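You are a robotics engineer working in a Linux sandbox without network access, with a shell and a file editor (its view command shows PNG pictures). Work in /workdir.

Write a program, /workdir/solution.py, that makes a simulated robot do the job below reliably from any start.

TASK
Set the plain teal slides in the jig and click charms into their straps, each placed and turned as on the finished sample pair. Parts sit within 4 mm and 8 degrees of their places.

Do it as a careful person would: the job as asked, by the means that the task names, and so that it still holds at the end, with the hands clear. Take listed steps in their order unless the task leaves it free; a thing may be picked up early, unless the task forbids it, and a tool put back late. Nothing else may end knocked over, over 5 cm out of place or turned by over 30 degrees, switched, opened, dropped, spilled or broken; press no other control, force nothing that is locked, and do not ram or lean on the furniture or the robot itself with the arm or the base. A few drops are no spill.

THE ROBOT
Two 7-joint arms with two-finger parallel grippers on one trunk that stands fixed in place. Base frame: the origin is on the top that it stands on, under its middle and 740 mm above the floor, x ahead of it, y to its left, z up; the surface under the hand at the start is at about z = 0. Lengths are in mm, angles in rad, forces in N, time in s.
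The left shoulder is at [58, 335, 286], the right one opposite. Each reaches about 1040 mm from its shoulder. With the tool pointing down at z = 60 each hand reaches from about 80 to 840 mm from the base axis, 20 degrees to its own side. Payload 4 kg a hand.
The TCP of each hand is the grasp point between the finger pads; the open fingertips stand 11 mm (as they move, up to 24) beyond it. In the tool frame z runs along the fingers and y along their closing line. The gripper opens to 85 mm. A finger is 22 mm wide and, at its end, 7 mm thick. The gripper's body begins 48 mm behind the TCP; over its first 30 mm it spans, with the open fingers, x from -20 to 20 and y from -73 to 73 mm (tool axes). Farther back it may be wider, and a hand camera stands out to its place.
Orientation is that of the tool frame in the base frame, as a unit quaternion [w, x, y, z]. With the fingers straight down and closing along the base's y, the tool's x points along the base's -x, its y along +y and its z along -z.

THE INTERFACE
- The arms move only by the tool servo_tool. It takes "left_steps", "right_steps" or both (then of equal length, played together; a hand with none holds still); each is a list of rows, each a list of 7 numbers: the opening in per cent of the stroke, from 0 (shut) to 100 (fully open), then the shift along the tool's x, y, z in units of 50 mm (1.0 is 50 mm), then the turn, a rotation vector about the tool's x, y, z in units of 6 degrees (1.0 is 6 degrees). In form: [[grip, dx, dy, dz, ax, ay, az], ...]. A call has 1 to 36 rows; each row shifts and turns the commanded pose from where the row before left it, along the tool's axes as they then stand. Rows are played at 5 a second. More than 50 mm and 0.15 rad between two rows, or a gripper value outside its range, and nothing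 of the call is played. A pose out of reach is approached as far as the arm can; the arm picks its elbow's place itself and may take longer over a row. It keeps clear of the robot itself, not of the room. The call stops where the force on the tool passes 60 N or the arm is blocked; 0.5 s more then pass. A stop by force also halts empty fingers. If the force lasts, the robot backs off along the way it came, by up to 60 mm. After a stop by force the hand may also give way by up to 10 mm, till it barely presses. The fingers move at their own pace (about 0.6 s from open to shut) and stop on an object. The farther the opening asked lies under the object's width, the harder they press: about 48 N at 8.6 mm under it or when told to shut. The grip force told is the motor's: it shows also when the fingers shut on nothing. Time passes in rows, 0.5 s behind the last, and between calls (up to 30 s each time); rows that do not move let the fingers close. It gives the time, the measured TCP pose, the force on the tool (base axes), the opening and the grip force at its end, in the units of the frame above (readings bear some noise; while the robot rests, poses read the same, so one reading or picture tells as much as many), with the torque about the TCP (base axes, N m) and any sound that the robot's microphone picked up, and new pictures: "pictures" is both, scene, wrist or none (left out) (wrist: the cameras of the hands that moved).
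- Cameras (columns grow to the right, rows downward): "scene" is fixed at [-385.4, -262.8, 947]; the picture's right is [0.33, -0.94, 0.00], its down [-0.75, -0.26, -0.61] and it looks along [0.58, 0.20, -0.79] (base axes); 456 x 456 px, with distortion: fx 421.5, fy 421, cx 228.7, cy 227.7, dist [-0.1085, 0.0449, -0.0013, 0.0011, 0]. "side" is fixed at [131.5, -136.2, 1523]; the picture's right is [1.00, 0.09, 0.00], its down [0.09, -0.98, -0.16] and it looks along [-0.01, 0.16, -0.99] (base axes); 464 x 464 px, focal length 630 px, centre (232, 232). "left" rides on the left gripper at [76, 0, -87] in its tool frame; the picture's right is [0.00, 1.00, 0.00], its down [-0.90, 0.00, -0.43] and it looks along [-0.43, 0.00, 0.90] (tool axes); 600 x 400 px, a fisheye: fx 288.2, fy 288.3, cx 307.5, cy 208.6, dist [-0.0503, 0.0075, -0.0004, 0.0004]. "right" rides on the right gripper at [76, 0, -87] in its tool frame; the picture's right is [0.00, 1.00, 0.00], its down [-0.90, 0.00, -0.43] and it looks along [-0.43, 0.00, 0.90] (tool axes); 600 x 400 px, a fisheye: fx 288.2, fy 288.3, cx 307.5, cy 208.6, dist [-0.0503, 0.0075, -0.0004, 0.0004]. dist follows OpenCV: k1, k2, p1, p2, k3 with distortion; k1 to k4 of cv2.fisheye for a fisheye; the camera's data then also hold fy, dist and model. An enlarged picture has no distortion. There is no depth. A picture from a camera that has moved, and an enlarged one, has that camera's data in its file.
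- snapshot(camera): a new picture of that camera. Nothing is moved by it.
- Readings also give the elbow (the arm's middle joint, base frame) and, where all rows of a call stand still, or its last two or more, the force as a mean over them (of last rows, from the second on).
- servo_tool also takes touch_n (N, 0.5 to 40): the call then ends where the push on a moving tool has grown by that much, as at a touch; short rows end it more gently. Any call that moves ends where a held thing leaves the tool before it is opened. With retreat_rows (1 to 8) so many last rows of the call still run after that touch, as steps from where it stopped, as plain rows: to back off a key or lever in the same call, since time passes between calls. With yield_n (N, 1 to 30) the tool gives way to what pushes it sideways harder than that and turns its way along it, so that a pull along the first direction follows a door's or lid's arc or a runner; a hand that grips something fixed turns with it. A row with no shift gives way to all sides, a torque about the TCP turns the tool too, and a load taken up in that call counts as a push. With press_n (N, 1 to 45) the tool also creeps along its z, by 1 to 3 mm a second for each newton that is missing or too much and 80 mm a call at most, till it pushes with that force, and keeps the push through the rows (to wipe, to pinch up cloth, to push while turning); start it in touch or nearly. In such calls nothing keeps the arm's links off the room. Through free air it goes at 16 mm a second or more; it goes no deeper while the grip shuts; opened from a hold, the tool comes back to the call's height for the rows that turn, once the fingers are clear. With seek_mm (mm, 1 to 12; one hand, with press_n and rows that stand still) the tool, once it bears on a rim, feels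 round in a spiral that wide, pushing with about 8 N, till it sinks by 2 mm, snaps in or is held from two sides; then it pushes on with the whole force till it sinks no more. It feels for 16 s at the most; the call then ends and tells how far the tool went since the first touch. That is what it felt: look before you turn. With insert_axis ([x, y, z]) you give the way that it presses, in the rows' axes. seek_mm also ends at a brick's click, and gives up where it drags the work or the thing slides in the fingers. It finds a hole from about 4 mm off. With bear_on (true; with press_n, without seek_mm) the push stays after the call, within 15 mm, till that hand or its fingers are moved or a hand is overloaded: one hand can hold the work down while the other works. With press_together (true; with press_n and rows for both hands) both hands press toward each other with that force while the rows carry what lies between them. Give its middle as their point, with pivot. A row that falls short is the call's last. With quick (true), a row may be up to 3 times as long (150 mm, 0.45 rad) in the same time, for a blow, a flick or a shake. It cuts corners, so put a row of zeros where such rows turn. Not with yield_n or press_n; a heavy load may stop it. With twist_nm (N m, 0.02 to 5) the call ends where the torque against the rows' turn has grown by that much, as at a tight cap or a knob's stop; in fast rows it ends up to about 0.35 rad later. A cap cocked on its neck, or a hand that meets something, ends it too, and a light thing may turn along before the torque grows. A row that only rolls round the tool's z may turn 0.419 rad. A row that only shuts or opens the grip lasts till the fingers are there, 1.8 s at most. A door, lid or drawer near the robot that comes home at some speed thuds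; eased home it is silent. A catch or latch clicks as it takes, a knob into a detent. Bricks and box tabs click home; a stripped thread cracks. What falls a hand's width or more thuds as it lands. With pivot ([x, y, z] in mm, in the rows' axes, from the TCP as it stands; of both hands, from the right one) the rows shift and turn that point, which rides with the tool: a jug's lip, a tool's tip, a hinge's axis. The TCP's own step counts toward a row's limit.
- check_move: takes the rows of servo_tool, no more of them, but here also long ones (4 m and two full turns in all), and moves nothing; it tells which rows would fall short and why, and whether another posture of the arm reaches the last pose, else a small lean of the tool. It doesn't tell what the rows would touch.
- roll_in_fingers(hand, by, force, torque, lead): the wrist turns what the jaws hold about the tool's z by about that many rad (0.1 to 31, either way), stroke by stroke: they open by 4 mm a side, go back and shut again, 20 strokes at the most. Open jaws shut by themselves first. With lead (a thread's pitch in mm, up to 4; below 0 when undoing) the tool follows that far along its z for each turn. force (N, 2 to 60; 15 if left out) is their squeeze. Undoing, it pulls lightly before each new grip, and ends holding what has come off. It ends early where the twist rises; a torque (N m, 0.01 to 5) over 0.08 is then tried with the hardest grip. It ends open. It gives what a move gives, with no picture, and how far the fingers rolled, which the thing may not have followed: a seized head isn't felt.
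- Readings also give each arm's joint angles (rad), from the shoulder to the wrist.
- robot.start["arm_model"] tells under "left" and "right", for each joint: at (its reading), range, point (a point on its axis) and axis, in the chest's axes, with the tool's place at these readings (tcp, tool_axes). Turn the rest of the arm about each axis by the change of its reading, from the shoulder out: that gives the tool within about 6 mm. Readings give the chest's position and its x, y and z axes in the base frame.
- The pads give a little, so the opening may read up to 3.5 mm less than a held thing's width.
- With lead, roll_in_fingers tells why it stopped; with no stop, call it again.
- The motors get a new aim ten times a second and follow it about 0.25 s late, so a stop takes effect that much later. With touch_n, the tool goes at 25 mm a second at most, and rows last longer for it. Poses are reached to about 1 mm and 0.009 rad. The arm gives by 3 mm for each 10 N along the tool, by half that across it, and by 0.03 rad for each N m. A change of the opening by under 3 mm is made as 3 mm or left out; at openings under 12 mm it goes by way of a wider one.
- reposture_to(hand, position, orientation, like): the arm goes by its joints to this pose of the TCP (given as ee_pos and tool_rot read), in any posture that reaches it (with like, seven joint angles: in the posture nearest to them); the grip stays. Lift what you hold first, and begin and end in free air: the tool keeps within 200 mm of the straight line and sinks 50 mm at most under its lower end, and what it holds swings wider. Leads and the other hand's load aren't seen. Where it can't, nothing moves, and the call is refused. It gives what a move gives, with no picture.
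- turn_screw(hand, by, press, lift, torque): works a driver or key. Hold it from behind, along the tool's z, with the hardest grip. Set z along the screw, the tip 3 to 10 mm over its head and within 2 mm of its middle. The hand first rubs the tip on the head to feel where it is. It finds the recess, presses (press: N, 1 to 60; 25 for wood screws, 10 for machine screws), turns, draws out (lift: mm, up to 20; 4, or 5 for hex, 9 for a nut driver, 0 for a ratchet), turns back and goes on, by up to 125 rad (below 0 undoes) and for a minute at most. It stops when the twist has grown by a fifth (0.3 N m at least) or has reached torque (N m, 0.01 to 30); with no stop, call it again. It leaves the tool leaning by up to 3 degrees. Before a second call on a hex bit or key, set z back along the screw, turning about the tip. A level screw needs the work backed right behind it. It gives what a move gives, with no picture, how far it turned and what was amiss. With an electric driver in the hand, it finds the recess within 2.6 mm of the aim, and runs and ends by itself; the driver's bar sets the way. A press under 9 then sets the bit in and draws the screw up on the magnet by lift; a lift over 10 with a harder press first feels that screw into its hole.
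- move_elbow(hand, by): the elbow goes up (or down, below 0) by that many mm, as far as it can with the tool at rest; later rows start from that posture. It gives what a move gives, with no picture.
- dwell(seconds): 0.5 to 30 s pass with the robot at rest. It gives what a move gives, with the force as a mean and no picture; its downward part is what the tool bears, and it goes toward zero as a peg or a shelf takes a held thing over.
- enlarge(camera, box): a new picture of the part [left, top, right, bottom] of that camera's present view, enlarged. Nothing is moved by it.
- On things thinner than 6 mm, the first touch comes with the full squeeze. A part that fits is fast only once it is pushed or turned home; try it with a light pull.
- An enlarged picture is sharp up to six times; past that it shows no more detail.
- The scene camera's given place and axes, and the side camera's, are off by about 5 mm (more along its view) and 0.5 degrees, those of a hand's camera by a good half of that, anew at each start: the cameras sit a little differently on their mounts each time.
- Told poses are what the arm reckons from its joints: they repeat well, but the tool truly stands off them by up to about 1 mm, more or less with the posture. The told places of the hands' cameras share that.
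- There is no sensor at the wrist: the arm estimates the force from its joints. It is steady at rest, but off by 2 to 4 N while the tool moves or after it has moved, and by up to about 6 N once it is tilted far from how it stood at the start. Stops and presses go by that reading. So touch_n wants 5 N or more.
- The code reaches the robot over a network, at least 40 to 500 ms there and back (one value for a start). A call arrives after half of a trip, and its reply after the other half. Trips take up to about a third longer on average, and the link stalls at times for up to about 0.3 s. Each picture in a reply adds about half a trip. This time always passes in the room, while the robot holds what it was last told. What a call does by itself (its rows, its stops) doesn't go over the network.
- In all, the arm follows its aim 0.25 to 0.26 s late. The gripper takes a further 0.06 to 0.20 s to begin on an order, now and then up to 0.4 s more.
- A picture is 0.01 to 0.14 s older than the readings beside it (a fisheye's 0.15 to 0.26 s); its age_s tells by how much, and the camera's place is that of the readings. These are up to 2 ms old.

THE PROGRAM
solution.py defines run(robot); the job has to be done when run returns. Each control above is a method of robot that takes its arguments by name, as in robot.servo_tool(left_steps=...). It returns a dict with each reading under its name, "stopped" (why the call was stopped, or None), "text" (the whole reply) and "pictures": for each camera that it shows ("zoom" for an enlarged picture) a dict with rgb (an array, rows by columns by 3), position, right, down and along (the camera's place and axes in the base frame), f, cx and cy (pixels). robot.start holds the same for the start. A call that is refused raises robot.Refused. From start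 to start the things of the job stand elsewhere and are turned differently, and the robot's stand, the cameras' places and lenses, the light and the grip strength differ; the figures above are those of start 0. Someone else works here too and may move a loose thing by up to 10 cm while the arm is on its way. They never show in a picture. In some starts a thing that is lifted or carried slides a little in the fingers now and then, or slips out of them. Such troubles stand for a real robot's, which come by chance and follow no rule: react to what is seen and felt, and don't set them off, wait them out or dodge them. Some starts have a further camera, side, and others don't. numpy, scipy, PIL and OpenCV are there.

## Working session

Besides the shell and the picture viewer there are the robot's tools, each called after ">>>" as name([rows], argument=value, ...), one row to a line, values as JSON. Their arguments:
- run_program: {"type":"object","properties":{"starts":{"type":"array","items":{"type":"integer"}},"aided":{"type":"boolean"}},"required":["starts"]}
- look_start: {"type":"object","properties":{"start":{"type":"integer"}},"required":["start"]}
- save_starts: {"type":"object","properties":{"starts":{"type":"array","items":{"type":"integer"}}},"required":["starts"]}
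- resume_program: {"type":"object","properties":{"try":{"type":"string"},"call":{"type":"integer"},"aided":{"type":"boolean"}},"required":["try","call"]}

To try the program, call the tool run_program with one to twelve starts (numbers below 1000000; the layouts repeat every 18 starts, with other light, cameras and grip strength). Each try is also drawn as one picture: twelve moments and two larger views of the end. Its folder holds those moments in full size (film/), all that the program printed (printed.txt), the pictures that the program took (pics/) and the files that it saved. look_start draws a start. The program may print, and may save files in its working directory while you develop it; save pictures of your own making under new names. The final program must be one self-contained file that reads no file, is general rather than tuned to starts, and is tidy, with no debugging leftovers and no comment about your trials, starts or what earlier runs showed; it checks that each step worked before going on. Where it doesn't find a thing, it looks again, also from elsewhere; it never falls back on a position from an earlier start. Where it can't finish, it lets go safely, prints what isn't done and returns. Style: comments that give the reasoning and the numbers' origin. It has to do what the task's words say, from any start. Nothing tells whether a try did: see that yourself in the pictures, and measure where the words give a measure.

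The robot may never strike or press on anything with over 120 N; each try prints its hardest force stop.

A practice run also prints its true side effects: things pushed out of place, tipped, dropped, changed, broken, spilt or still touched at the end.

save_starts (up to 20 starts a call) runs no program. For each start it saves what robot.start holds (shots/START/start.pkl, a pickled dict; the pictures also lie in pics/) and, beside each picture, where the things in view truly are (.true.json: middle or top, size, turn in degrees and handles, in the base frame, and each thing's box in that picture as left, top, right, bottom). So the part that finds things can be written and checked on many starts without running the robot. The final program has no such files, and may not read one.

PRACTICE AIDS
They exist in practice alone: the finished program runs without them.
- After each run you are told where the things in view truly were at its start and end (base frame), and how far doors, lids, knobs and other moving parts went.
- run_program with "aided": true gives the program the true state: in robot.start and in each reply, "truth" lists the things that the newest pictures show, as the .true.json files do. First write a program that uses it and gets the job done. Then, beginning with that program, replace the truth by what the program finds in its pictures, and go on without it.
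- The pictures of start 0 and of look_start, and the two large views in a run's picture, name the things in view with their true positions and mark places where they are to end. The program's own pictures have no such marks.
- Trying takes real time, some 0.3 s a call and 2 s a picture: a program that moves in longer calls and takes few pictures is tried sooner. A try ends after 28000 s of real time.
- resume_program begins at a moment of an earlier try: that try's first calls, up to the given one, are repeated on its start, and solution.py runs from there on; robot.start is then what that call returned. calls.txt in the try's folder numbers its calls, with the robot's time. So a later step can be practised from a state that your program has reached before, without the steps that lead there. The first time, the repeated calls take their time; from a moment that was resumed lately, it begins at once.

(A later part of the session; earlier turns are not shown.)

```bash
cd /workdir && cat dev/p1_geom.py dev/p2_parts.py
```

```text
import re
from collections import namedtuple
from contextlib import nullcontext, suppress
from functools import cached_property, lru_cache, partial, reduce
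from itertools import islice, product

import cv2
import numpy as np
from numpy.lib.stride_tricks import sliding_window_view
from scipy.ndimage import gaussian_filter1d, maximum_filter1d
from scipy.spatial.distance import cdist
from scipy.spatial.transform import Rotation, Slerp

# ---------------------------------------------------------------------------------------------
# Geometry.  Lengths are in mm.  A pose is a 4 x 4 matrix; most helpers also take stacks of them.
# ---------------------------------------------------------------------------------------------

EX, EY, EZ = np.eye(3)
rad, deg = np.radians, np.degrees


def norm(v):
    return np.linalg.norm(v, axis=-1)


def unit(v):
    return v / np.maximum(norm(v), 1e-9)[..., None]


def turn(axis, angle):
    """Rotation matrices."""
    K = np.cross(np.eye(3), unit(np.asarray(axis, float))[..., None, :])
    a = np.asarray(angle, float)[..., None, None]
    return np.eye(3) + np.sin(a) * K + (1 - np.cos(a)) * (K @ K)


def pose_of(R=np.eye(3), p=(0, 0, 0)):
    p = np.asarray(p, float)
    T = np.zeros(np.broadcast_shapes(R.shape[:-2], p.shape[:-1]) + (4, 4))
    T[..., :3, :3], T[..., :3, 3], T[..., 3, 3] = R, p, 1
    return T


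def shift(x, y, z):
    return pose_of(p=(x, y, z))


def flat_pose(x, y, z, yaw):
    return pose_of(turn(EZ, yaw), (x, y, z))


def rot(T):
    return T[..., :3, :3]


def pos(T):
    return T[..., :3, 3]


def inv(T):
    return np.linalg.inv(T)


def carry(T, points):
    """Points (n x 3) taken from a pose's own frame to the frame that it is given in."""
    return points @ np.swapaxes(rot(T), -1, -2) + pos(T)[..., None, :]


def moved(T, by):
    return pose_of(rot(T), pos(T) + by)


def rotvec(R):
    return Rotation.from_matrix(R).as_rotvec()


def from_rotvec(v):
    return Rotation.from_rotvec(v).as_matrix()


def yaw_of(T):
    return np.arctan2(T[..., 1, 0], T[..., 0, 0])


def wrap(angle, period=2 * np.pi):
    return (angle + period / 2) % period - period / 2


def grid(*axes):
    return np.stack(np.meshgrid(*axes, indexing="ij"), -1).reshape(-1, len(axes))


def at_height(xy, z):
    return np.column_stack([xy, np.broadcast_to(z, len(xy))])


def circle(radius, centre=(0, 0), n=48):
    a = np.arange(n) * 2 * np.pi / n
    return np.column_stack([np.cos(a), np.sin(a)]) * radius + centre


def along(line, step, closed=True):
    """Evenly spaced points on a polyline, and its direction at each."""
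    line = np.asarray(line, float)
    if closed:
        line = np.vstack([line, line[:1]])
    run = np.r_[0, np.cumsum(norm(np.diff(line, axis=0)))]
    n = max(1, round(run[-1] / step))
    s = (np.arange(n) + 0.5) * run[-1] / n

    def point(at):
        return np.column_stack([np.interp(at, run, c) for c in line.T])

    return point(s), unit(point(s + step / 4) - point(s - step / 4))


def edges_of(lines, step, closed=True):
    """Several polylines as one array of rows [x, y, z, direction]."""
    return np.vstack([np.hstack(along(line, step, closed)) for line in lines])


def box_distance(points, low, high):
    """Signed distance of points from an axis-parallel box."""
    d = np.maximum(np.asarray(low) - points, points - np.asarray(high))
    return norm(np.maximum(d, 0)) + np.minimum(d.max(-1), 0)


# ---------------------------------------------------------------------------------------------
# The gripper and the parts.  Sizes are from the robot's description, or were measured on
# enlarged pictures from the hand cameras.
# ---------------------------------------------------------------------------------------------

STROKE = 85.0       # the gripper's widest opening
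SPARE = 7.0         # the fingers open this much wider than what they take
PAD_HALF = 11.0     # half a finger's width
DOWN = np.diag([-1.0, 1.0, -1.0])   # fingers straight down, closing along the base's y


def fingertip(gap):
    """How far the tips stand beyond the TCP: they swing on 57.5 mm links, from 11 to 24.5 mm."""
    return np.sqrt(57.5 ** 2 - (gap / 2 - 5.5) ** 2) - 33


def gripper_boxes(gap):
    """The hand as boxes (low corner, high corner) in the tool frame; the first four are thin."""
    h, tip = gap / 2, fingertip(gap)
    finger = [((-PAD_HALF, h, tip - 37.5), (PAD_HALF, h + 7.5, tip)),     # pad
              ((-7.5, h + 6, tip - 40), (7.5, h + 13.5, tip - 6)),        # its backing
              ((-15, h + 1, tip - 60), (15, h + 33, tip - 39)),           # knuckle
              ((-20, min(h, 10), -92), (20, max(66, h + 33), -55))]       # links
    both = [box for (a, b) in finger
            for box in ((a, b), ((a[0], -b[1], a[2]), (b[0], -a[1], b[2])))]
    return np.array(both + [((-20, -42, -102), (20, 42, -48)),            # palm
                            ((-56, -17, -123), (-30, 17, -84)),           # connector
                            ((35, -15, -125), (98, 15, -83)),             # camera
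                            ((30, -45, -170), (76, 45, -134))])           # wrist module


def box_skin(low, high, step):
    axes = [np.linspace(a, b, int(np.ceil((b - a) / step)) + 1) for a, b in zip(low, high)]
    points = grid(*axes)
    return points[box_distance(points, low, high) > -1e-6]


@lru_cache(maxsize=None)
def gripper_skin(gap):
    """Rows [x, y, z, margin] on the hand: the fingers need little room, the rest gets more."""
    boxes = gripper_boxes(gap)
    fingers = np.vstack([box_skin(*box, 5.5) for box in boxes[:4]])
    body = np.vstack([box_skin(*box, 17) for box in boxes[4:]]
                     + [at_height(circle(38, n=14), z) for z in range(-102, -230, -25)])
    return np.vstack([at_height(fingers, 0), at_height(body, 4)])


def pad_edges(gap):
    """The edges of both pads that a hand's own camera sees sharply, in the tool frame."""
    h, tip, x = gap / 2, fingertip(gap), PAD_HALF
    lines = np.array([[(x, h + 1.54, tip - 36), (x, h + 1.54, tip - 6)],      # light strip, inside
                      [(x, h + 6.57, tip - 36), (x, h + 6.57, tip - 14)],     # and outside
                      [(x, h + 2, tip - 37.5), (x, h + 6, tip - 37.5)],       # its rear end
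                      [(x - 1, h + 1, tip - 1.94), (x - 1, h + 6, tip - 1.94)],   # rounded tip
                      [(-x, h, tip - 34), (-x, h, tip - 6)]])                 # far edge
    return edges_of([*lines, *(lines * (1, -1, 1))], 0.7, closed=False)


def spikes(n, outer, inner):
    """A star's outline, with one point up."""
    return circle(1, n=2 * n)[:, ::-1] * np.tile([outer, inner], n)[:, None]


HEAD = 9.0          # thickness of a charm's head
PEG = 8.0           # length of the peg under it
PEG_RADIUS = 3.0    # it tapers to 1.8 mm over its last 2 mm
EMBLEM = 0.7        # the emblem stands this far out of the face
MIDDLE = EZ * HEAD / 2


def sphere(n):
    """Evenly spread directions."""
    z, angle = np.linspace(-1, 1, 2 * n + 1)[1::2], np.arange(n) * np.pi * (3 - 5 ** 0.5)
    return at_height(np.column_stack([np.cos(angle), np.sin(angle)]) * np.sqrt(1 - z * z)[:, None], z)


SIGHTS = sphere(200)


class Outline:
    """A flat figure made of polygons, with a table of the signed distance from its border."""

    def __init__(self, pieces, half, scale, rounding=0.0):
        self.half, self.scale = half, scale     # the table's reach in mm, and its cells per mm
        cells = np.zeros((2 * half * scale + 1,) * 2, np.uint8)
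        for piece in pieces:
            corners = np.round((np.array(piece) + half) * scale * 16).astype(np.int32)
            cv2.fillPoly(cells, [corners], 1, shift=4)
        if rounding:
            disc = cv2.getStructuringElement(cv2.MORPH_ELLIPSE, (2 * round(rounding * scale) + 1,) * 2)
            cells = cv2.morphologyEx(cells, cv2.MORPH_OPEN, disc)
        inside, outside = (cv2.distanceTransform(c, cv2.DIST_L2, 0) for c in (cells, 1 - cells))
        self.table = (outside - inside) / scale

    def border(self, level=0.0):
        """The line at that distance from the border, counter-clockwise."""
        inside = (self.table < level).astype(np.uint8)
        contour = cv2.findContours(inside, cv2.RETR_EXTERNAL, cv2.CHAIN_APPROX_NONE)[0][0]
        return gaussian_filter1d(contour[::-1, 0] / self.scale - self.half, 2, 0, mode="wrap")

    def distance(self, xy):
        near = np.clip(xy, -self.half, self.half)
        cell = np.round((near + self.half) * self.scale).astype(int)
        return self.table[cell[..., 1], cell[..., 0]] + norm(xy - near)


class Shape:
    """A kind of charm.  Its frame: origin where the peg meets the head, z out of the face."""

    def __init__(self, name, pieces, emblem, symmetry, grips, rounding=0.0):
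        self.name, self.symmetry, self.grips = name, symmetry, grips
        self.figure = Outline(pieces, 16, 20, rounding)
        self.outline = self.figure.border()
        self.rim, heading = along(self.outline, 0.2)
        heading = unit(np.roll(self.rim, -1, 0) - np.roll(self.rim, 1, 0))
        self.outward = heading[:, ::-1] * (1, -1)
        self.bend = np.arccos(np.clip(np.sum(np.roll(heading, 2, 0) * np.roll(heading, -2, 0), 1),
                                      -1, 1))
        self.corners = (self.bend > 0.9) & (self.bend == maximum_filter1d(self.bend, 9, mode="wrap"))
        self.emblem = np.array(emblem)
        self.fixed_edges = np.vstack([
            edges_of([at_height(self.outline, z) for z in (0, HEAD)], 1.0),
            edges_of([at_height(self.emblem, HEAD + EMBLEM), at_height(circle(1.8), -PEG),
                      at_height(circle(PEG_RADIUS), 0)], 1.0)])
        self.skin = np.vstack([at_height(self.rim[::8], z) for z in (0, HEAD / 2, HEAD)]
                              + [at_height(circle(r, n=8), z)
                                 for r, z in ((1.8, -PEG), (PEG_RADIUS, 2 - PEG), (PEG_RADIUS, -3))]
                              + [at_height(self.emblem[::4], HEAD + EMBLEM)])

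    def distance(self, points):
        """Signed distance (roughly) of points in the charm's frame from the charm."""
        xy, z = points[..., :2], points[..., 2]
        head = np.maximum(self.figure.distance(xy), np.abs(z - HEAD / 2) - HEAD / 2)
        radius = np.interp(z, (-PEG, 2 - PEG), (1.8, PEG_RADIUS))
        return np.minimum(head, np.maximum(norm(xy) - radius, np.abs(z + PEG / 2 - 1) - PEG / 2 - 1))

    def face(self, scale):
        """Points on the face: its outline, shrunk."""
        return at_height(scale * self.rim[::8], HEAD)

    def edges_from(self, eye):
        """Creases and outlines that can be seen from a point given in the charm's frame."""
        facing = np.sum(self.outward * (eye[:2] - self.rim), 1) > 0
        upright = self.corners | ((facing != np.roll(facing, 1)) & (self.bend < 0.9))
        upright &= ~np.roll(upright, 1) & ~np.roll(upright, 2)
        walls = [(*xy, z, 0, 0, 1) for xy in self.rim[upright] for z in np.arange(1, HEAD)]
        side = np.cross(unit(eye * (1, 1, 0) + 1e-6), EZ)
        peg = edges_of([[s * 1.8 - PEG * EZ, s * PEG_RADIUS + (2 - PEG) * EZ, s * PEG_RADIUS]
                        for s in (side, -side)], 1.0, closed=False)
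        e = np.vstack([self.fixed_edges, peg, np.reshape(walls, (-1, 6))])
        sight = unit(eye - e[:, :3])
        steps = np.array([0.5, 1, 1.7, 2.5, 3.5, 5, 6.5, 8, 10, 12, 14, 17, 20])
        clear = self.distance(e[:, None, :3] + sight[:, None] * steps[:, None]).min(1) > -0.17
        return e[clear & (norm(np.cross(sight, e[:, 3:])) > 0.3)]

    @cached_property
    def looks(self):
        """For each line of sight, 80 of the edges that it shows, about the head's middle."""
        seen = [self.edges_from(200 * sight) for sight in SIGHTS]
        picks = [e[np.linspace(0, len(e) - 1, 80).astype(int)] for e in seen]
        return np.array(picks) - np.r_[MIDDLE, 0, 0, 0]

    @cached_property
    def attitudes(self):
        """All ways in which it can be turned, 15 degrees apart."""
        leans = np.array([turn(np.cross(EZ, sight), np.arccos(sight[2])) for sight in SIGHTS])
        spins = np.linspace(0, 2 * np.pi / self.symmetry, -(-24 // self.symmetry), endpoint=False)
        return (leans[:, None] @ turn(EZ, spins)).reshape(-1, 3, 3)

    def edges(self, view, pose):
        return self.edges_from(carry(inv(pose), view.eye[None])[0])


# Last come the closing lines (degrees from the charm's x) on which flat pads hold a head
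# squarely, each with half the distance between the points that a pad touches there.  Where that
# is 0 the head is held between two bulges, which is less sure.
SHAPES = {shape.name: shape for shape in (
    Shape("heart", [circle(6.5, (5, 3.5)), circle(6.5, (-5, 3.5)),
                    [(0, -11.5), (10.6, 0.4), (0, 4), (-10.6, 0.4)]],
          spikes(4, 3.7, 1.35), 1, {0: 0, 41.7: 1, 90: 5, 138.3: 1}),
    Shape("flower", [circle(7.2)] + [circle(4.35, c) for c in circle(7.25, n=6)[:, ::-1]],
          circle(4.0), 6, {30 * k: 0 if k % 2 else 3.6 for k in range(6)}),
    Shape("star", [spikes(5, 14.15, 6.98)],
          circle(3.05), 5, {18 * k: 6.8 if k % 2 else 0 for k in range(10)}, rounding=1.2),
    Shape("fish", [circle(np.array([8.95, 7.1]), (2.5, 0)), [(-11.45, 6.35), (-11.45, -6.35), (-4, 0)]],
          circle(1.9, (5.95, 1.75)), 1, {0: 1, 90: 1}))}

# A slide's frame: origin under its middle, x towards the toes.  The outline is that of the rim
# round the jig's left pocket, as rows [x, outer side, inner side]; a sole is 8.7 mm smaller.
RIM = np.array([(-116.4, 1, -1), (-114.7, 16.5, -15.5), (-110, 26.2, -25.3), (-102.5, 33.2, -32.2),
                (-88, 39.2, -38.3), (-72, 41.4, -40.5), (-44, 41.4, -39.9), (-27, 43.7, -40.8),
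                (0, 47.6, -45.3), (23, 50.2, -49.4), (50, 51.1, -51.2), (75, 47.7, -49.4),
                (90, 42, -44.6), (100, 35.2, -38.8), (110, 23.5, -27.8), (114, 14, -19), (116.2, 0, -4)])
FOOT = Outline([np.vstack([RIM[:, :2], RIM[::-1, ::2]])], 125, 4)
SOLE = -8.7
STRAP_TOP = 60.0
STRAP_ENDS = (-2.3, 68.5)
HOLES = at_height(grid((15, 51), (-15, 15)), STRAP_TOP)
HOLE_RADIUS = 3.35
```

```bash
cd /workdir && cat dev/p3_vision.py
```

```text
# ---------------------------------------------------------------------------------------------
# Pictures
# ---------------------------------------------------------------------------------------------

def camera_pose(picture):
    axes = np.column_stack([picture[k] for k in ("right", "down", "along")])
    return pose_of(Rotation.from_matrix(axes).as_matrix(), picture["position"])


class View:
    """An enlarged (so undistorted) picture, with the pose of the camera that took it."""

    def __init__(self, picture, pose):
        self.rgb = cv2.GaussianBlur(picture["rgb"].astype(np.float32), (0, 0), 0.7)
        self.f, self.centre = picture["f"], np.array([picture["cx"], picture["cy"]]) - 0.5
        self.pose = pose

    @property
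    def eye(self):
        return pos(self.pose)

    def pixel(self, points):
        local = (points - self.eye) @ rot(self.pose)
        return local[..., :2] / np.maximum(local[..., 2:], 1e-3) * self.f + self.centre

    def ray(self, pixel):
        return unit(rot(self.pose) @ np.r_[pixel - self.centre, self.f])

    def shows(self, points):
        uv = self.pixel(points)
        return np.all((uv > 2) & (uv < np.array(self.rgb.shape[1::-1]) - 3), -1)

    def colours(self, points):
        """The picture's colours at a two-dimensional array of points."""
        uv = self.pixel(points).astype(np.float32)
        return cv2.remap(self.rgb, uv[..., 0], uv[..., 1], cv2.INTER_LINEAR,
                         borderMode=cv2.BORDER_REPLICATE)

    @cached_property
    def white(self):
        """The table's colour; in a wide view, that is most of what is light."""
        sound = self.rgb[self.rgb.max(2) < 250]     # burnt-out spots have lost their colour
        return np.median(sound[sound.min(1) >= np.percentile(sound.min(1), 60)], 0)

    def hsv(self, points, white=None):
        """Hue (-60 to 300 degrees), saturation and brightness; by default against the table."""
        rgb = self.colours(points) / (white or self.white) * self.shows(points)[..., None]
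        hue, saturation, brightness = cv2.split(cv2.cvtColor(rgb.astype(np.float32), cv2.COLOR_RGB2HSV))
        return (hue + 60) % 360 - 60, saturation, brightness


class EdgeMap:
    """How near each spot of a picture is to an edge, for eight directions, in coarse cells."""

    BORDER = 12     # empty cells round it, so that shifted outlines stay inside

    def __init__(self, view, cell):
        self.view, self.cell = view, cell       # cell: in pixels
        fine = cv2.resize(view.rgb, None, fx=3 / cell, fy=3 / cell, interpolation=cv2.INTER_AREA)
        gx, gy = (cv2.Scharr(fine, cv2.CV_32F, *d) / 16 for d in ((1, 0), (0, 1)))
        xx, xy, yy = (np.mean(a * b, 2) for a, b in ((gx, gx), (gx, gy), (gy, gy)))
        strength = np.hypot(xx - yy, 2 * xy)
        angle, strength = np.arctan2(2 * xy, xx - yy) + np.pi, strength / (strength + 9 ** 2)
        layers = []
        for k in range(8):
            layer = strength * np.maximum(np.cos(angle - k * np.pi / 4), 0) ** 2
            layer = cv2.GaussianBlur(cv2.dilate(layer, np.ones((3, 3))), (0, 0), 1.2)
            layers.append(np.pad(layer[1::3, 1::3], self.BORDER))
        self.layers = np.array(layers, np.float32)

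    def match(self, points, directions, reach):
        """Slides each set of edges by up to reach cells; gives its best score and shift (px)."""
        uv = self.view.pixel(points)
        du, dv = np.moveaxis(self.view.pixel(points + directions) - uv, -1, 0)
        layer = np.round(np.arctan2(dv, du) * 8 / np.pi).astype(int) % 8
        width = 2 * reach + 1
        windows = sliding_window_view(self.layers, (width, width), (1, 2))
        corner = np.floor((uv + 0.5) / self.cell).astype(int) + self.BORDER - reach
        u, v = np.moveaxis(np.clip(corner, 0, np.array(windows.shape[2:0:-1]) - 1), -1, 0)
        total = sum(windows[layer[:, i], v[:, i], u[:, i]] for i in range(u.shape[1]))
        total = total.reshape(len(points), -1) / u.shape[1]
        best = total.argmax(1)
        return total.max(1), (np.column_stack([best % width, best // width]) - reach) * self.cell


def meeting_point(views, pixels):
    """The point nearest to one ray from each view."""
    across = [np.eye(3) - np.outer(ray, ray) for ray in map(View.ray, views, pixels)]
    return np.linalg.solve(sum(across), sum(a @ view.eye for a, view in zip(across, views)))


def find_edges(view, points, directions, reach):
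    """Looks across each expected edge for a step in colour, up to reach mm away.

    Returns the direction searched, the step's offset along it, and its contrast in grey levels.
    """
    across = unit(np.cross(points - view.eye, directions))
    pixel = np.median(norm(points - view.eye)) / view.f
    step = max(reach / 10, 0.7 * pixel)
    n = max(3, round(reach / step))
    s = np.arange(-n - 1, n + 2) * step
    line = points[:, None] + across[:, None] * s[:, None]
    profile = sum(view.colours(line + directions[:, None] * k * step) for k in (-1.5, 0, 1.5)) / 3
    contrast = norm(profile[:, 2:] - profile[:, :-2]) / 3 ** 0.5
    peak = (contrast[:, 1:-1] >= contrast[:, :-2]) & (contrast[:, 1:-1] >= contrast[:, 2:])
    nearness = np.exp(-(s[2:-2] / (n * step)) ** 2)
    k = np.argmax(peak * contrast[:, 1:-1] / (contrast[:, 1:-1] + 15) * nearness, 1) + 1
    i = np.arange(len(points))
    a, b, c = contrast[i, k - 1], contrast[i, k], contrast[i, k + 1]
    offset = s[k + 1] + step * np.clip((c - a) / np.maximum(4 * b - 2 * a - 2 * c, 1e-6), -1, 1)
    return across, offset, b * peak[i, k - 1] * view.shows(points)


def fit_pose(edges, views, pose, reaches, doubt=(20, 1.0), prior=None):
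    """Moves a pose until the thing's edges lie on those in the pictures.

    edges(view, pose) gives the edges that this view should show, in the thing's frame.  The
    search narrows by reaches (mm).  doubt is how far the prior pose may be off (mm, rad; one
    number each, or one per axis).  Returns the pose and the share of the edges that was found.
    """
    prior = pose if prior is None else prior
    stiffness = np.r_[np.ones(3) / np.square(doubt[0]), np.ones(3) / np.square(doubt[1])]
    share = 0.0
    for reach in reaches:
        rows, offsets, weights = [], [], []
        for view in views:
            e = edges(view, pose)
            if len(e) < 4:
                continue
            points = carry(pose, e[:, :3])
            across, offset, contrast = find_edges(view, points, e[:, 3:] @ rot(pose).T, reach)
            rows.append(np.hstack([across, np.cross(points - pos(pose), across)]))
            offsets.append(offset)
            weights.append(contrast ** 2 / (contrast ** 2 + 5 ** 2))    # grain gives 1 to 3 levels
        if not rows:
            return pose, 0.0
        J, b, w0 = np.vstack(rows), np.concatenate(offsets), np.concatenate(weights)
        back = np.r_[pos(prior) - pos(pose), rotvec(rot(prior) @ rot(pose).T)]
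        x = np.zeros(6)
        for scale in reach * np.array([0.8, 0.4, 0.3]):
            w = w0 / (1 + ((b - J @ x) / scale) ** 2) ** 2 / max(scale, 0.3) ** 2
            x = np.linalg.solve(J.T * w @ J + np.diag(stiffness), J.T @ (w * b) + stiffness * back)
        share = np.mean((w0 > 0.4) & (np.abs(b - J @ x) < reach / 2))
        pose = pose_of(from_rotvec(x[3:]) @ rot(pose), pos(pose) + x[:3])
    return pose, share


def mount_error(view, gap):
    """Where a hand's camera really sits, from how it sees its own pads; and how well they fit.

    The view has the camera's told pose in the tool frame.  That is off by some millimetres, most
    of all along the line of sight.
    """
    edges, near = pad_edges(gap), EdgeMap(view, view.f / 130)
    offsets = grid(*[np.arange(-n, n + 0.1, step) for n, step in ((8, 0.8), (8, 0.8), (16, 2))])
    offsets = offsets @ rot(view.pose).T
    score = near.match(edges[::2, :3] + offsets[:, None], edges[::2, 3:], 0)[0]
    fits = [fit_pose(lambda *_: edges, [view], shift(*offset), (1, 0.6, 0.4, 0.4), (6, 0.008), np.eye(4))
            for offset in offsets[np.argsort(-score)[:12]]]
    pads, share = max(fits, key=lambda fit: fit[1])
    return inv(pads @ view.pose) @ view.pose, share


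def search_flat(edges, view, centre, z):
    """Tries a thing that stands level at height z at all turns near a point; the best fit first."""
    yaws = rad(np.arange(0, 360, 3))
    poses = flat_pose(*centre[:2], z, yaws)
    e, distance = edges(view, poses[0]), norm(view.eye - centre)
    near = EdgeMap(view, 3 * view.f / distance)
    score, by = near.match(carry(poses, e[:, :3]), carry(pose_of(rot(poses)), e[:, 3:]), 8)
    fits = []
    for _ in range(4):
        i = np.argmax(score)
        ray = view.ray(view.pixel(centre) + by[i])
        pose = moved(poses[i], view.eye + ray * (centre - view.eye)[2] / ray[2] - centre)
        fits.append(fit_pose(edges, [view], pose, (6, 4, 2.5, 1.5, 1.5), ((20, 20, 0.01), (1e-4, 1e-4, 0.2))))
        score[np.abs(wrap(yaws - yaws[i])) < rad(12)] = 0
    return sorted(fits, key=lambda fit: -fit[1])


def search_charm(shape, views, centre, upright=False):
    """Tries a shape in all attitudes within 8 mm of a point; gives the likeliest fits."""
    R, total, spots = shape.attitudes, 0, []
    if upright:
        R = turn(EZ, rad(np.arange(0, 360, 10)))
    for view in views:
        e = shape.looks[np.argmax((view.eye - centre) @ R @ SIGHTS.T, 1)]
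        near = EdgeMap(view, view.f / norm(view.eye - centre))
        score, by = near.match(carry(pose_of(R, centre), e[..., :3]), carry(pose_of(R), e[..., 3:]), 8)
        total, spots = total + score, spots + [by + view.pixel(centre)]
    fits = []
    for _ in range(2 if upright else 8):
        i = np.argmax(total)
        pose = pose_of(R[i], meeting_point(views, [spot[i] for spot in spots]) - R[i] @ MIDDLE)
        fits.append(fit_pose(shape.edges, views, pose, (2.5, 1.5, 1, 0.6)))
        total[np.einsum("nij,ij->n", R, R[i]) > 1 + 2 * np.cos(rad(25))] = 0
    return fits
```

```bash
cd /workdir && cat dev/p4_motion.py
```

```text
# ---------------------------------------------------------------------------------------------
# The room and the arms.  The robot keeps clear of itself but not of the room, and it falls short
# without a word at a joint's limit, so every move is first tried on a model.
# ---------------------------------------------------------------------------------------------

class Trouble(Exception):
    """A step did not work."""


class Solid:
    """Something to keep clear of: a box in its own frame, unless distance is overridden."""

    def __init__(self, pose, low, high):
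        self.pose, self.low, self.high = pose, np.array(low, float), np.array(high, float)

    def distance(self, points):
        return box_distance(points, self.low, self.high)

    def distance_to(self, points, far=60.0):
        """Distance of points in the base frame; more than far is not reckoned."""
        middle = carry(self.pose, (self.low + self.high)[None] / 2)
        near = np.all(np.abs(points - middle) < np.abs(rot(self.pose)) @ (self.high - self.low) / 2 + far, 1)
        d = np.full(len(points), float(far))
        if near.any():
            d[near] = self.distance((points[near] - pos(self.pose)) @ rot(self.pose))
        return np.minimum(d, far)


class Rod(Solid):
    """An upright or leaning cylinder between two points."""

    def __init__(self, start, end, radius):
        axis = np.subtract(end, start, dtype=float)
        lean = turn(np.cross(EZ, axis) + 1e-6 * EX, np.arccos(unit(axis)[2]))
        super().__init__(pose_of(lean, start), (-radius, -radius, 0), (radius, radius, norm(axis)))

    def distance(self, points):
        radial = np.column_stack([norm(points[:, :2]), np.zeros(len(points)), points[:, 2]])
        return box_distance(radial, self.low, self.high)


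class Room:
    """All that stands on the table, whose top is at z = 0.

    What has not been looked at may be in the way.  So the hands keep above other work, except among
    the things that were found and where the table was seen to be bare; and the arms keep inside a
    fence round those things, short of any wall.
    """

    OTHER_WORK = 100.0      # a little over the sign, the tallest thing of this job
    BORDER = 60.0           # room taken to be free round what was found
    CELL = 10               # mm a cell on the map of the free table
    CELLS = np.moveaxis(np.mgrid[-400:1000:CELL, -1000:1000:CELL, :1], 0, -1)[:, :, 0]

    def __init__(self):
        self.solids = [Rod((0, 0, 0), (0, 0, 48), 56), Rod((0, 0, 0), (0, 0, 105), 42),    # post,
                       Solid(np.eye(4), (-115, -32, 70), (78, 32, 107)),                   # bracket
                       Rod((-6, 0, 100), (-144, 0, 731), 34)]                              # and mast
        self.found = np.array([[1e4, 1e4], [-1e4, -1e4]])       # low and high corner
        self.fence = np.array([[-300.0, -480], [640, 480]])     # the robot's own place
        self.free = np.zeros(self.CELLS.shape[:2], np.float32)  # how far each cell is inside the free table

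    @staticmethod
    def widen(corners, points):
        corners[:] = (np.minimum(corners[0], points[:, :2].min(0) - Room.BORDER),
                      np.maximum(corners[1], points[:, :2].max(0) + Room.BORDER))

    def set_free(self, cells):
        self.free = self.CELL * cv2.distanceTransform(np.uint8(cells | (self.free > 0)), cv2.DIST_L2, 0)

    def add(self, solid):
        self.solids.append(solid)
        for corners in (self.found, self.fence):
            self.widen(corners, carry(solid.pose, grid(*zip(solid.low, solid.high))))
        self.set_free(box_distance(self.CELLS[..., :2], *self.found) < 0)
        return solid

    def distance(self, points, without=(), far=50.0):
        """Distance of points from the nearest solid."""
        flat = np.asfortranarray(points.reshape(-1, 3))
        d = [solid.distance_to(flat, far) for solid in self.solids if solid not in without]
        return reduce(np.minimum, d).reshape(points.shape[:-1])

    def clearance(self, balls, without=(), enough=16.0):
        """The least room round each set of balls; a ball is [x, y, z, radius]."""
        x, y, z, radius = np.moveaxis(balls, -1, 0)
        (x0, y0), (x1, y1) = self.fence
        cell = np.moveaxis((balls[..., :2] - self.CELLS[0, 0, :2]) / self.CELL + 0.5, -1, 0).astype(int)
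        free = self.free.take(np.ravel_multi_index(cell, self.free.shape, mode="clip"))
        other_work = np.where(free > 0, np.maximum(free, z - self.OTHER_WORK), z - self.OTHER_WORK)
        solids = self.distance(balls[..., :3], without, enough + radius.max())
        return (reduce(np.minimum, (z, x - x0, x1 - x, y - y0, y1 - y, other_work, solids)) - radius).min(-1)


def carry_balls(T, balls):
    points = carry(T, balls[:, :3])
    return np.concatenate([points, np.broadcast_to(balls[:, 3:], points.shape[:-1] + (1,))], -1)


def gripper_distance(points, gap):
    """Distance of points in a tool's frame from its hand."""
    return np.min([Rod((0, 0, -230), (0, 0, -102), 40).distance_to(points, 200)]
                  + [box_distance(points, *box) for box in gripper_boxes(gap)], 0)


def euler_zyz(M):
    return (np.arctan2(M[:, 1, 2], M[:, 0, 2]), np.arccos(np.clip(M[:, 2, 2], -1, 1)),
            np.arctan2(M[:, 2, 1], -M[:, 2, 0]))


class Arm:
    """Kinematics of a ball-hinge-ball arm that points straight up when all joints read zero."""

    def __init__(self, model, chest):
        self.at = np.array(model["at"])
        self.low, self.high = np.transpose(model["range"])
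        # Tighter limits keep the ball joints from winding up; a stretched elbow is weak and inexact.
        self.low[1:5], self.high[[2, 4]] = (0, -1.8, 0.3, -2.2), (1.8, 2.2)
        self.axis = unit(np.array(model["axis"]) @ rot(chest).T)
        self.point = carry(chest, np.array(model["point"]))
        axes = Rotation.from_matrix(np.transpose(model["tool_axes"])).as_matrix()
        self.tool = chest @ pose_of(axes, model["tcp"])
        tool, axis, point = (x[0] for x in self.forward(np.zeros((1, 7))))
        self.upright, self.sign = rot(tool), np.sign(axis[range(7), [2, 1, 2, 1, 2, 1, 2]])
        self.shoulder = np.r_[point[0, :2], point[1, 2]]
        self.upper, self.fore, self.wrist = np.diff([*point[1::2, 2], tool[2, 3]])

    def forward(self, q):
        """For rows of joint angles: the tool's pose, the joints' axes and points on these."""
        R = turn(self.axis, q - self.at)
        T = pose_of(R, self.point - np.einsum("njab,jb->nja", R, self.point))
        for i in range(1, 7):
            T[:, i] = T[:, i - 1] @ T[:, i]
        axes, points = (np.einsum("njab,jb->nja", rot(T), v) for v in (self.axis, self.point))
        return T[:, 6] @ self.tool, axes, points + pos(T)

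    def settle(self, q, goals, steps):
        """Goes to the goals by the least joint motion, as the robot does between two rows.

        Also returns whether they were reached.
        """
        for _ in range(steps):
            tool, axes, points = self.forward(q)
            error = np.hstack([(pos(goals) - pos(tool)) / 300, rotvec(rot(goals) @ np.swapaxes(rot(tool), 1, 2))])
            J = np.concatenate([np.cross(axes, pos(tool)[:, None] - points) / 300, axes], 2)
            damped = np.swapaxes(J, 1, 2) @ J + 1e-4 * np.eye(6)
            q = q + (J @ np.linalg.solve(damped, error[..., None]))[..., 0]
        return q, np.abs(error).max(1) < 3e-3

    def slack(self, q):
        """How far (rad) the joints are from their limits."""
        return np.minimum(q - self.low, self.high - q).min(1)

    def posture(self, goals, twist=0.0):
        """Joint angles with the elbow at its highest place, and their slack.

        The wrist can make each turn in two ways.  It takes the one in which the forearm's twist is
        nearer to the given one.
        """
        span = pos(goals) - goals[:, :3, 2] * self.wrist - self.shoulder
        d, u = norm(span), unit(span)
        out = unit(EZ - u * u[:, 2:])
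        a, b = self.upper, self.fore
        rise = np.arccos(np.clip((a * a + d * d - b * b) / (2 * a * d), -1, 0.999))[:, None]
        bend = np.arccos(np.clip((d * d - a * a - b * b) / (2 * a * b), -1, 0.999))
        z, y = u * np.cos(rise) + out * np.sin(rise), np.cross(out, u)
        upper = np.stack([np.cross(y, z), y, z], 2)
        wrist = np.swapaxes(upper @ turn(EY, bend), 1, 2) @ rot(goals) @ self.upright.T
        azimuth = np.arctan2(u[:, 1], u[:, 0])
        q = np.column_stack([azimuth, np.arccos(u[:, 2]) - rise[:, 0], 0 * d, bend, *euler_zyz(wrist)]) * self.sign
        q, reached = self.settle(q, goals, 4)
        both = wrap(np.array([q, q * (1, 1, 1, 1, 1, -1, 1) + (0, 0, 0, 0, np.pi, 0, np.pi)]))
        slack = np.where(reached, [self.slack(way) for way in both], -1)
        pick = (np.abs(both[..., 4] - twist) + 9 * (slack < 0)).argmin(0), np.arange(len(q))
        return both[pick], slack[pick]

    def follow(self, q, path):
        """The present posture and those that the arm will take, as far as it can keep to a path."""
        postures, least = [q], min(0.03, self.slack(q[None])[0] - 0.005)
        for goal in path:
            q, reached = self.settle(postures[-1][None], goal[None], 4)
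            if not reached[0] or self.slack(q)[0] < least:
                break
            postures.append(q[0])
        return np.array(postures)

    def joints(self, q):
        """Where the shoulder, elbow, wrist and flange are."""
        tool, axes, _ = self.forward(q)
        elbow = self.shoulder + axes[:, 2] * self.sign[2] * self.upper
        wrist, flange = (pos(tool) - tool[:, :3, 2] * back for back in (self.wrist, 190))
        return np.stack([np.broadcast_to(self.shoulder, elbow.shape), elbow, wrist, flange], 1)

    def links(self, q):
        """Balls that cover the arm down to its flange; the links are about 100 mm thick."""
        joints = self.joints(q)
        s = np.linspace(0, 1, 8)[:, None, None, None]
        centres = np.swapaxes(joints[:, :-1] * (1 - s) + joints[:, 1:] * s, 0, 1)
        radii = np.broadcast_to(np.array([[60], [52], [48]]), centres.shape[:-1] + (1,))
        return np.concatenate([centres, radii], -1).reshape(len(q), -1, 4)


def between(start, goal, s):
    swing = from_rotvec(s * rotvec(rot(goal) @ rot(start).T))
    return pose_of(swing @ rot(start), pos(start) + s * (pos(goal) - pos(start)))


def straight(start, goal, step):
    """Poses along a straight line, one per row; rows may take 50 mm and 0.15 rad at the most."""
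    off = inv(start) @ goal
    n = max(1, int(np.ceil(max(norm(pos(off)) / step, norm(rotvec(rot(off))) / 0.1))))
    return between(start, goal, np.arange(1, n + 1)[:, None] / n)


def spaced(poses, step, twist):
    """A curved path cut into even rows."""
    swing = norm(rotvec(rot(poses[1:]) @ rot(inv(poses[:-1]))))
    run = np.r_[0, np.cumsum(np.maximum(norm(np.diff(pos(poses), axis=0)) / step, swing / twist) + 1e-6)]
    s = np.linspace(0, run[-1], int(np.ceil(run[-1])) + 1)[1:]
    places = np.column_stack([np.interp(s, run, c) for c in pos(poses).T])
    return pose_of(Slerp(run, Rotation.from_matrix(rot(poses)))(s).as_matrix(), places)


class Link:
    """The robot, its newest readings, and the number of snaps that it has heard."""

    def __init__(self, robot):
        self.robot, self.state, self.snaps = robot, dict(robot.start), 0

    def call(self, control, **arguments):
        try:
            reply = getattr(self.robot, control)(**arguments)
        except self.robot.Refused as refusal:
            raise Trouble(f"{control} was refused: {refusal}") from None
        self.state.update(reply)
        self.snaps += bool(re.search(r"heard:.*(snap|click)", reply["text"]))
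        return reply


class Hand(Solid):
    """One arm with its gripper and camera."""

    def __init__(self, link, room, name):
        self.link, self.room, self.name = link, room, name
        start = link.state
        chest = pose_of(Rotation.from_matrix(np.transpose(start["chest axes"])).as_matrix(),
                        start["chest position"])
        self.arm = Arm(start["arm_model"][name], chest)
        # Parked, the arm stands tall with the hand hanging down, so that the other can pass under it.
        self.berths = np.array([(0, 0.25, 0, 0.6, 0, 1.8, roll) for roll in np.arange(-2, 2.1, 0.5)])
        shoulder, elbow = self.arm.joints(self.berths)[0, :2]
        self.stand = [Rod(shoulder * (1, 1, 0), shoulder + 45 * EZ, 47), Rod(shoulder, elbow, 60)]
        self.low, self.high = np.array([(-56, -76, -230), (98, 76, 25)])
        self.aim, self.opening = self.pose, STROKE      # as last commanded
        self.load, self.grasp = None, None      # what it holds, and that thing's pose in the tool
        self.width = 0.0                        # of that thing, between the fingers
        self.lens = link.call("snapshot", camera=name)["pictures"][name]
        self.mount = inv(self.pose) @ camera_pose(self.lens)
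        self.mount_error = np.eye(4)
        room.solids += [self, *self.stand]
        room.widen(room.fence, np.vstack([carry(self.pose, gripper_skin(STROKE)[:, :3]),
                                          *(self.arm.joints(self.q[None])[0] + y * EY for y in (-30, 30))]))

    def read(self, what):
        return np.array(self.link.state[f"{self.name}_{what}"], float)

    @property
    def pose(self):
        return pose_of(Rotation.from_quat(np.roll(self.read("tool_rot"), -1)).as_matrix(),
                       self.read("ee_pos"))

    @property
    def q(self):
        return self.read("joint angles")

    @property
    def gap(self):
        return float(self.read("finger_gap"))

    @property
    def holding(self):
        """The motor's force also shows when the fingers have shut on nothing."""
        return self.gap > 2 and self.read("gripper_force") > 3

    def distance(self, points):
        return gripper_distance(points, self.gap)

    def distance_to(self, points, far=60.0):
        balls = self.arm.links(self.q[None])[0]
        return np.minimum(super().distance_to(points, far), (cdist(points, balls[:, :3]) - balls[:, 3]).min(1))

    # ---- trying a move on the model

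    def clearance(self, poses, without=()):
        """Room round the hand and its load at each of these poses."""
        balls = gripper_skin(round(self.gap))
        if self.load and self.load not in without:
            balls = np.vstack([balls, at_height(carry(self.grasp, self.load.skin), 0)])
        return self.room.clearance(carry_balls(poses, balls), (self, self.load, *without))

    def arm_clearance(self, postures, without=()):
        return self.room.clearance(self.arm.links(postures), (self, *self.stand, self.load, *without))

    def postures(self, goals, without=()):
        """For each goal the arm's posture, and its slack; that is -1 if the arm has no room."""
        q, slack = self.arm.posture(goals)
        return q, np.where(self.arm_clearance(q, without) > 10, slack, -1)

    def rows(self, path):
        """A path as rows for servo_tool: steps from the commanded pose, in the tool's own axes."""
        poses = np.concatenate([[self.aim], path])
        steps = inv(poses[:-1]) @ poses[1:]
        return np.column_stack([np.full(len(path), 100 * self.opening / STROKE),
                                pos(steps) / 50, deg(rotvec(rot(steps))) / 6]).tolist()

    def foresee(self, path):
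        """The postures on a path, as far as the arm can follow it clear of the room."""
        postures = self.arm.follow(self.q, path)
        room = self.arm_clearance(postures)
        return postures[1:np.argmax(np.r_[room < min(0, room[0] - 1), True])]

    def allowed(self, path):
        """Whether the robot itself finds nothing against a path."""
        rows = self.rows(path[::-(len(path) // 36 + 1)][::-1])
        return "fall short" not in self.link.call("check_move", **{f"{self.name}_steps": rows})["text"]

    def routes(self, goal, posture):
        """Paths to a pose on which the hand and its load stay clear, the lowest first.

        The tool turns as it would if the joints went evenly to the given posture, so that none
        of them is asked to pass its limit.  Near either end it may follow its own axis.
        """
        start, s = self.aim, np.linspace(0, 1, 21)[:, None]
        swing = self.arm.forward(self.q + s * (posture - self.q))[0]
        swing[0], swing[-1] = start, goal
        margin = min(12, self.clearance(np.array([start, goal])).min() - 1)
        for back, floor in product((0, 70), (0, 60, 90, 130, 180, 260, 340)):
            ends = swing @ shift(0, 0, -back)
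            for places in (pos(ends[0]) + s * (pos(ends[-1]) - pos(ends[0])), pos(ends)):
                if 0 < floor < places[:, 2].min():
                    continue
                lifted = pose_of(rot(swing), np.maximum(places, (-np.inf, -np.inf, floor)))
                poses = np.concatenate([[start, ends[0]], lifted, [ends[-1], goal]])
                if self.clearance(spaced(poses, 20, 0.1)).min() > margin:
                    yield spaced(poses, 40, 0.125)

    def leg(self, goal):
        """A whole path to a pose, or else the part of one that gets the joints nearest; or None."""
        parts, (posture,) = [], self.arm.posture(goal[None], self.q[4] / 2)[0]
        for path in self.routes(goal, posture):
            postures = self.foresee(path)
            if len(postures) == len(path) and self.allowed(path):
                return path
            if n := len(postures) * 2 // 3:
                parts.append((norm(postures[n - 1] - posture), path[:n]))
        for left, part in sorted(parts, key=lambda item: item[0])[:4]:
            if left < norm(self.q - posture) - 0.15 and self.allowed(part):
                return part
        return None

    # ---- moving

    def play(self, path, rest=0, **options):
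        """Takes the tool through poses, one per row, and returns why it stopped, if it did.

        Rows count from the commanded pose, which isn't told.  The tool comes to rest about half
        a millimetre beside it, differently each time, so one reading corrects it only in part.
        """
        rows, moves = self.rows([*path, *[path[-1]] * rest]), not np.allclose(path[-1], self.aim)
        for first in range(0, len(rows), 36):
            steps = {f"{self.name}_steps": rows[first:first + 36]}
            stopped = self.link.call("servo_tool", **steps, **options)["stopped"]
            if stopped:
                break
        if stopped or "press_n" in options or (moves and self.error(path[-1]) > 3):
            self.aim = self.pose
        elif moves:
            self.aim = between(path[-1], self.pose, 0.3)
        if self.load:
            self.load.pose = self.pose @ self.grasp
            if f"({self.name} hand): the held thing left" in str(stopped) and not self.holding:
                self.load = None
                raise Trouble(f"something slipped out of the {self.name} hand")
        return stopped

    def error(self, goal):
        """How far off a pose the tool is, in mm; a turn counts as at 50 mm from its axis."""
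        off = inv(goal) @ self.pose
        return max(norm(pos(off)), 50 * norm(rotvec(rot(off))))

    def go_straight(self, goal, step=20.0):
        """A short move through free air."""
        stopped = self.play(straight(self.aim, goal, step), rest=1)
        if stopped or self.error(goal) > 5:
            raise Trouble(f"the {self.name} hand fell short ({stopped})")

    def feel_to(self, goal):
        """A slow move that ends at a touch; returns how far short of the goal that was.

        8 N is twice the error of the force reading on the move.
        """
        self.play(straight(self.aim, goal, 3), rest=1, touch_n=8)
        return self.error(goal)

    def set_opening(self, opening):
        """Foam that gives between the fingers can end the call early; then it is repeated."""
        self.opening = float(np.clip(opening, 0, STROKE))
        if self.play(self.aim[None], rest=3):
            self.play(self.aim[None], rest=3)

    def let_go(self):
        self.load = None
        self.set_opening(max(self.width, self.gap) + SPARE)

    def raise_elbow(self):
        """Turning the tool makes the elbow drift aside; this brings it back on top."""
        top = self.arm.posture(self.pose[None])[0]
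        drop = np.diff(self.arm.joints(np.vstack([self.q, top]))[:, 1, 2])[0]
        if drop > 8 and self.arm_clearance(top)[0] > 0:
            self.link.call("move_elbow", hand=self.name, by=float(drop))
            self.aim = self.pose

    def head_for(self, goal):
        """Goes to a pose, in several legs if the elbow would drift into something; False if stuck."""
        for _ in range(4):
            if (path := self.leg(goal)) is None:
                break
            stopped = self.play(path, rest=1)
            if stopped or self.error(path[-1]) > 6:
                raise Trouble(f"the {self.name} hand did not get there ({stopped})")
            self.raise_elbow()
            if np.allclose(path[-1], goal, atol=0.01):
                return True
        return False

    def travel(self, goal):
        """Goes to a pose in free air; if need be, by way of an easy posture over the table."""
        (posture,), (slack,) = self.arm.posture(goal[None])
        if slack < 0.035 or self.arm_clearance(posture[None])[0] < 5:
            note("unreachable", pos(goal), goal[:3, 2], posture, slack, self.arm_clearance(posture[None]))
            raise Trouble(f"the {self.name} hand can't reach a pose")
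        if self.head_for(goal):
            return
        for roll in (self.q[6], (self.q[6] + posture[6]) / 2, posture[6]):
            easy = (np.clip((self.q[0] + posture[0]) / 2, 0.2, 0.9), 0.4, 0, 1.8, 0, 0.95, np.clip(roll, -2.3, 2.3))
            if self.head_for(self.arm.forward(np.array([easy]))[0][0]) and self.head_for(goal):
                return
        raise Trouble(f"the {self.name} hand finds no way")

    @property
    def parked(self):
        return norm(pos(self.pose) - pos(self.arm.forward(self.berths)[0][0])) < 20

    def unwind(self, posture):
        """An arm may start with its shoulder turned over, which only a move by the joints undoes."""
        way = np.linspace(self.q, posture, 20)
        tools = self.arm.forward(way)[0]
        if min(self.clearance(tools).min(), self.arm_clearance(way).min()) > 5:
            self.link.call("reposture_to", hand=self.name, position=pos(tools[-1]).tolist(), like=posture.tolist(),
                           orientation=np.roll(Rotation.from_matrix(rot(tools[-1])).as_quat(), 1).tolist())
            self.aim = self.pose

    def park(self):
        cost = np.abs(self.berths[:, 6] - self.q[6]) + 0.9 * np.abs(self.berths[:, 6])
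        for posture in self.berths[np.argsort(cost)[:4]]:
            with suppress(Trouble):
                if self.q[1] < 0:
                    self.unwind(posture)
                if not self.parked:
                    self.travel(self.arm.forward(posture[None])[0][0])

    # ---- seeing

    def enlarge(self, point, radius):
        """An enlarged picture of a ball that is given in the tool frame."""
        local = carry(inv(self.mount), point[None])[0]
        angle = np.arctan2(norm(local[:2]), local[2])
        bent = angle * np.polyval([*self.lens["dist"][::-1], 1], angle ** 2)
        centre = unit(local[:2]) * bent * self.lens["f"] + (self.lens["cx"], self.lens["cy"])
        half = max(8, self.lens["f"] * np.arctan(radius / norm(local)))
        size = np.array(self.lens["rgb"].shape[1::-1])
        box = np.r_[np.clip(centre - half, 0, size - 16), np.clip(centre + half, 16, size)]
        return self.link.call("enlarge", camera=self.name,
                              box=[int(x) for x in box])["pictures"]["zoom"]

    def look(self, point, radius):
        picture = self.enlarge(carry(inv(self.pose), point[None])[0], radius)
        return View(picture, camera_pose(picture) @ self.mount_error)

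    def viewpoints(self, point, radius, distance, others=()):
        """Tool poses that show a ball from that distance, the handiest first.

        They look from at least 27 degrees beside the other views, and keep the hand above whatever
        has not been found yet.  The fingers begin 14 degrees
        under the picture's middle, and the picture ends 36 degrees above it.
        """
        half = deg(np.arctan(radius / distance))
        offs = rad([-10] if half > 15 else [half - 31, -8, 16 - half])
        rays = turn(EX, -offs) @ EZ @ rot(self.mount).T
        leans = [np.eye(3)] + [turn((*axis, 0), rad(lean)) for lean in (20, 40) for axis in circle(1, n=8)]
        yaws = turn(EZ, yaw_of(self.pose @ pose_of(DOWN)) + np.arange(12) * np.pi / 6)
        R = np.repeat((np.array(leans)[:, None] @ yaws @ DOWN).reshape(-1, 3, 3), len(rays), 0)
        sight = (R @ np.resize(rays, (len(R), 3))[..., None])[..., 0]
        poses = pose_of(R, point - sight * distance - R @ pos(self.mount))
        q, slack = self.postures(poses)
        cost = np.where(slack > 0.2, 0.5 * np.abs(q - self.q).sum(1) + 3 * np.arccos(-sight[:, 2]), np.inf)
        cost[carry(poses, gripper_boxes(STROKE)[:, 1])[..., 2].min(1) < Room.OTHER_WORK] = np.inf
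        for view in others:
            cost[sight @ unit(point - view.eye) > np.cos(rad(27))] = np.inf
        for i in np.argsort(cost)[:np.isfinite(cost).sum()]:
            line = point - sight[i] * np.arange(radius + 20, distance, 12.0)[:, None]
            skin = carry_balls(poses[i], gripper_skin(STROKE))
            if (self.room.distance(line, (self,)).min() > 12 and self.clearance(poses[i]) > 13
                    and skin[:, 2].min() > Room.OTHER_WORK):
                yield poses[i]

    def inspect(self, point, radius, distance, others=()):
        """Goes where a ball can be seen, and takes an enlarged picture of it."""
        if self.opening < STROKE and not self.load:
            self.set_opening(STROKE)
        for farther in (1, 1.35):
            for pose in islice(self.viewpoints(point, radius, distance * farther, others), 3):
                with suppress(Trouble):
                    self.travel(pose)
                    return self.look(point, radius)
        raise Trouble(f"the {self.name} hand finds no place to look from")

    def calibrate(self):
        """Finds where the camera really sits; at their stop the pads' distance is known best."""
        if self.gap < STROKE - 1:
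            self.set_opening(STROKE)
        picture = self.enlarge(np.array([5, 0, -6.0]), 56)
        error, share = mount_error(View(picture, inv(self.pose) @ camera_pose(picture)), STROKE)
        if share > 0.85:
            self.mount_error = error
        return share > 0.85
```

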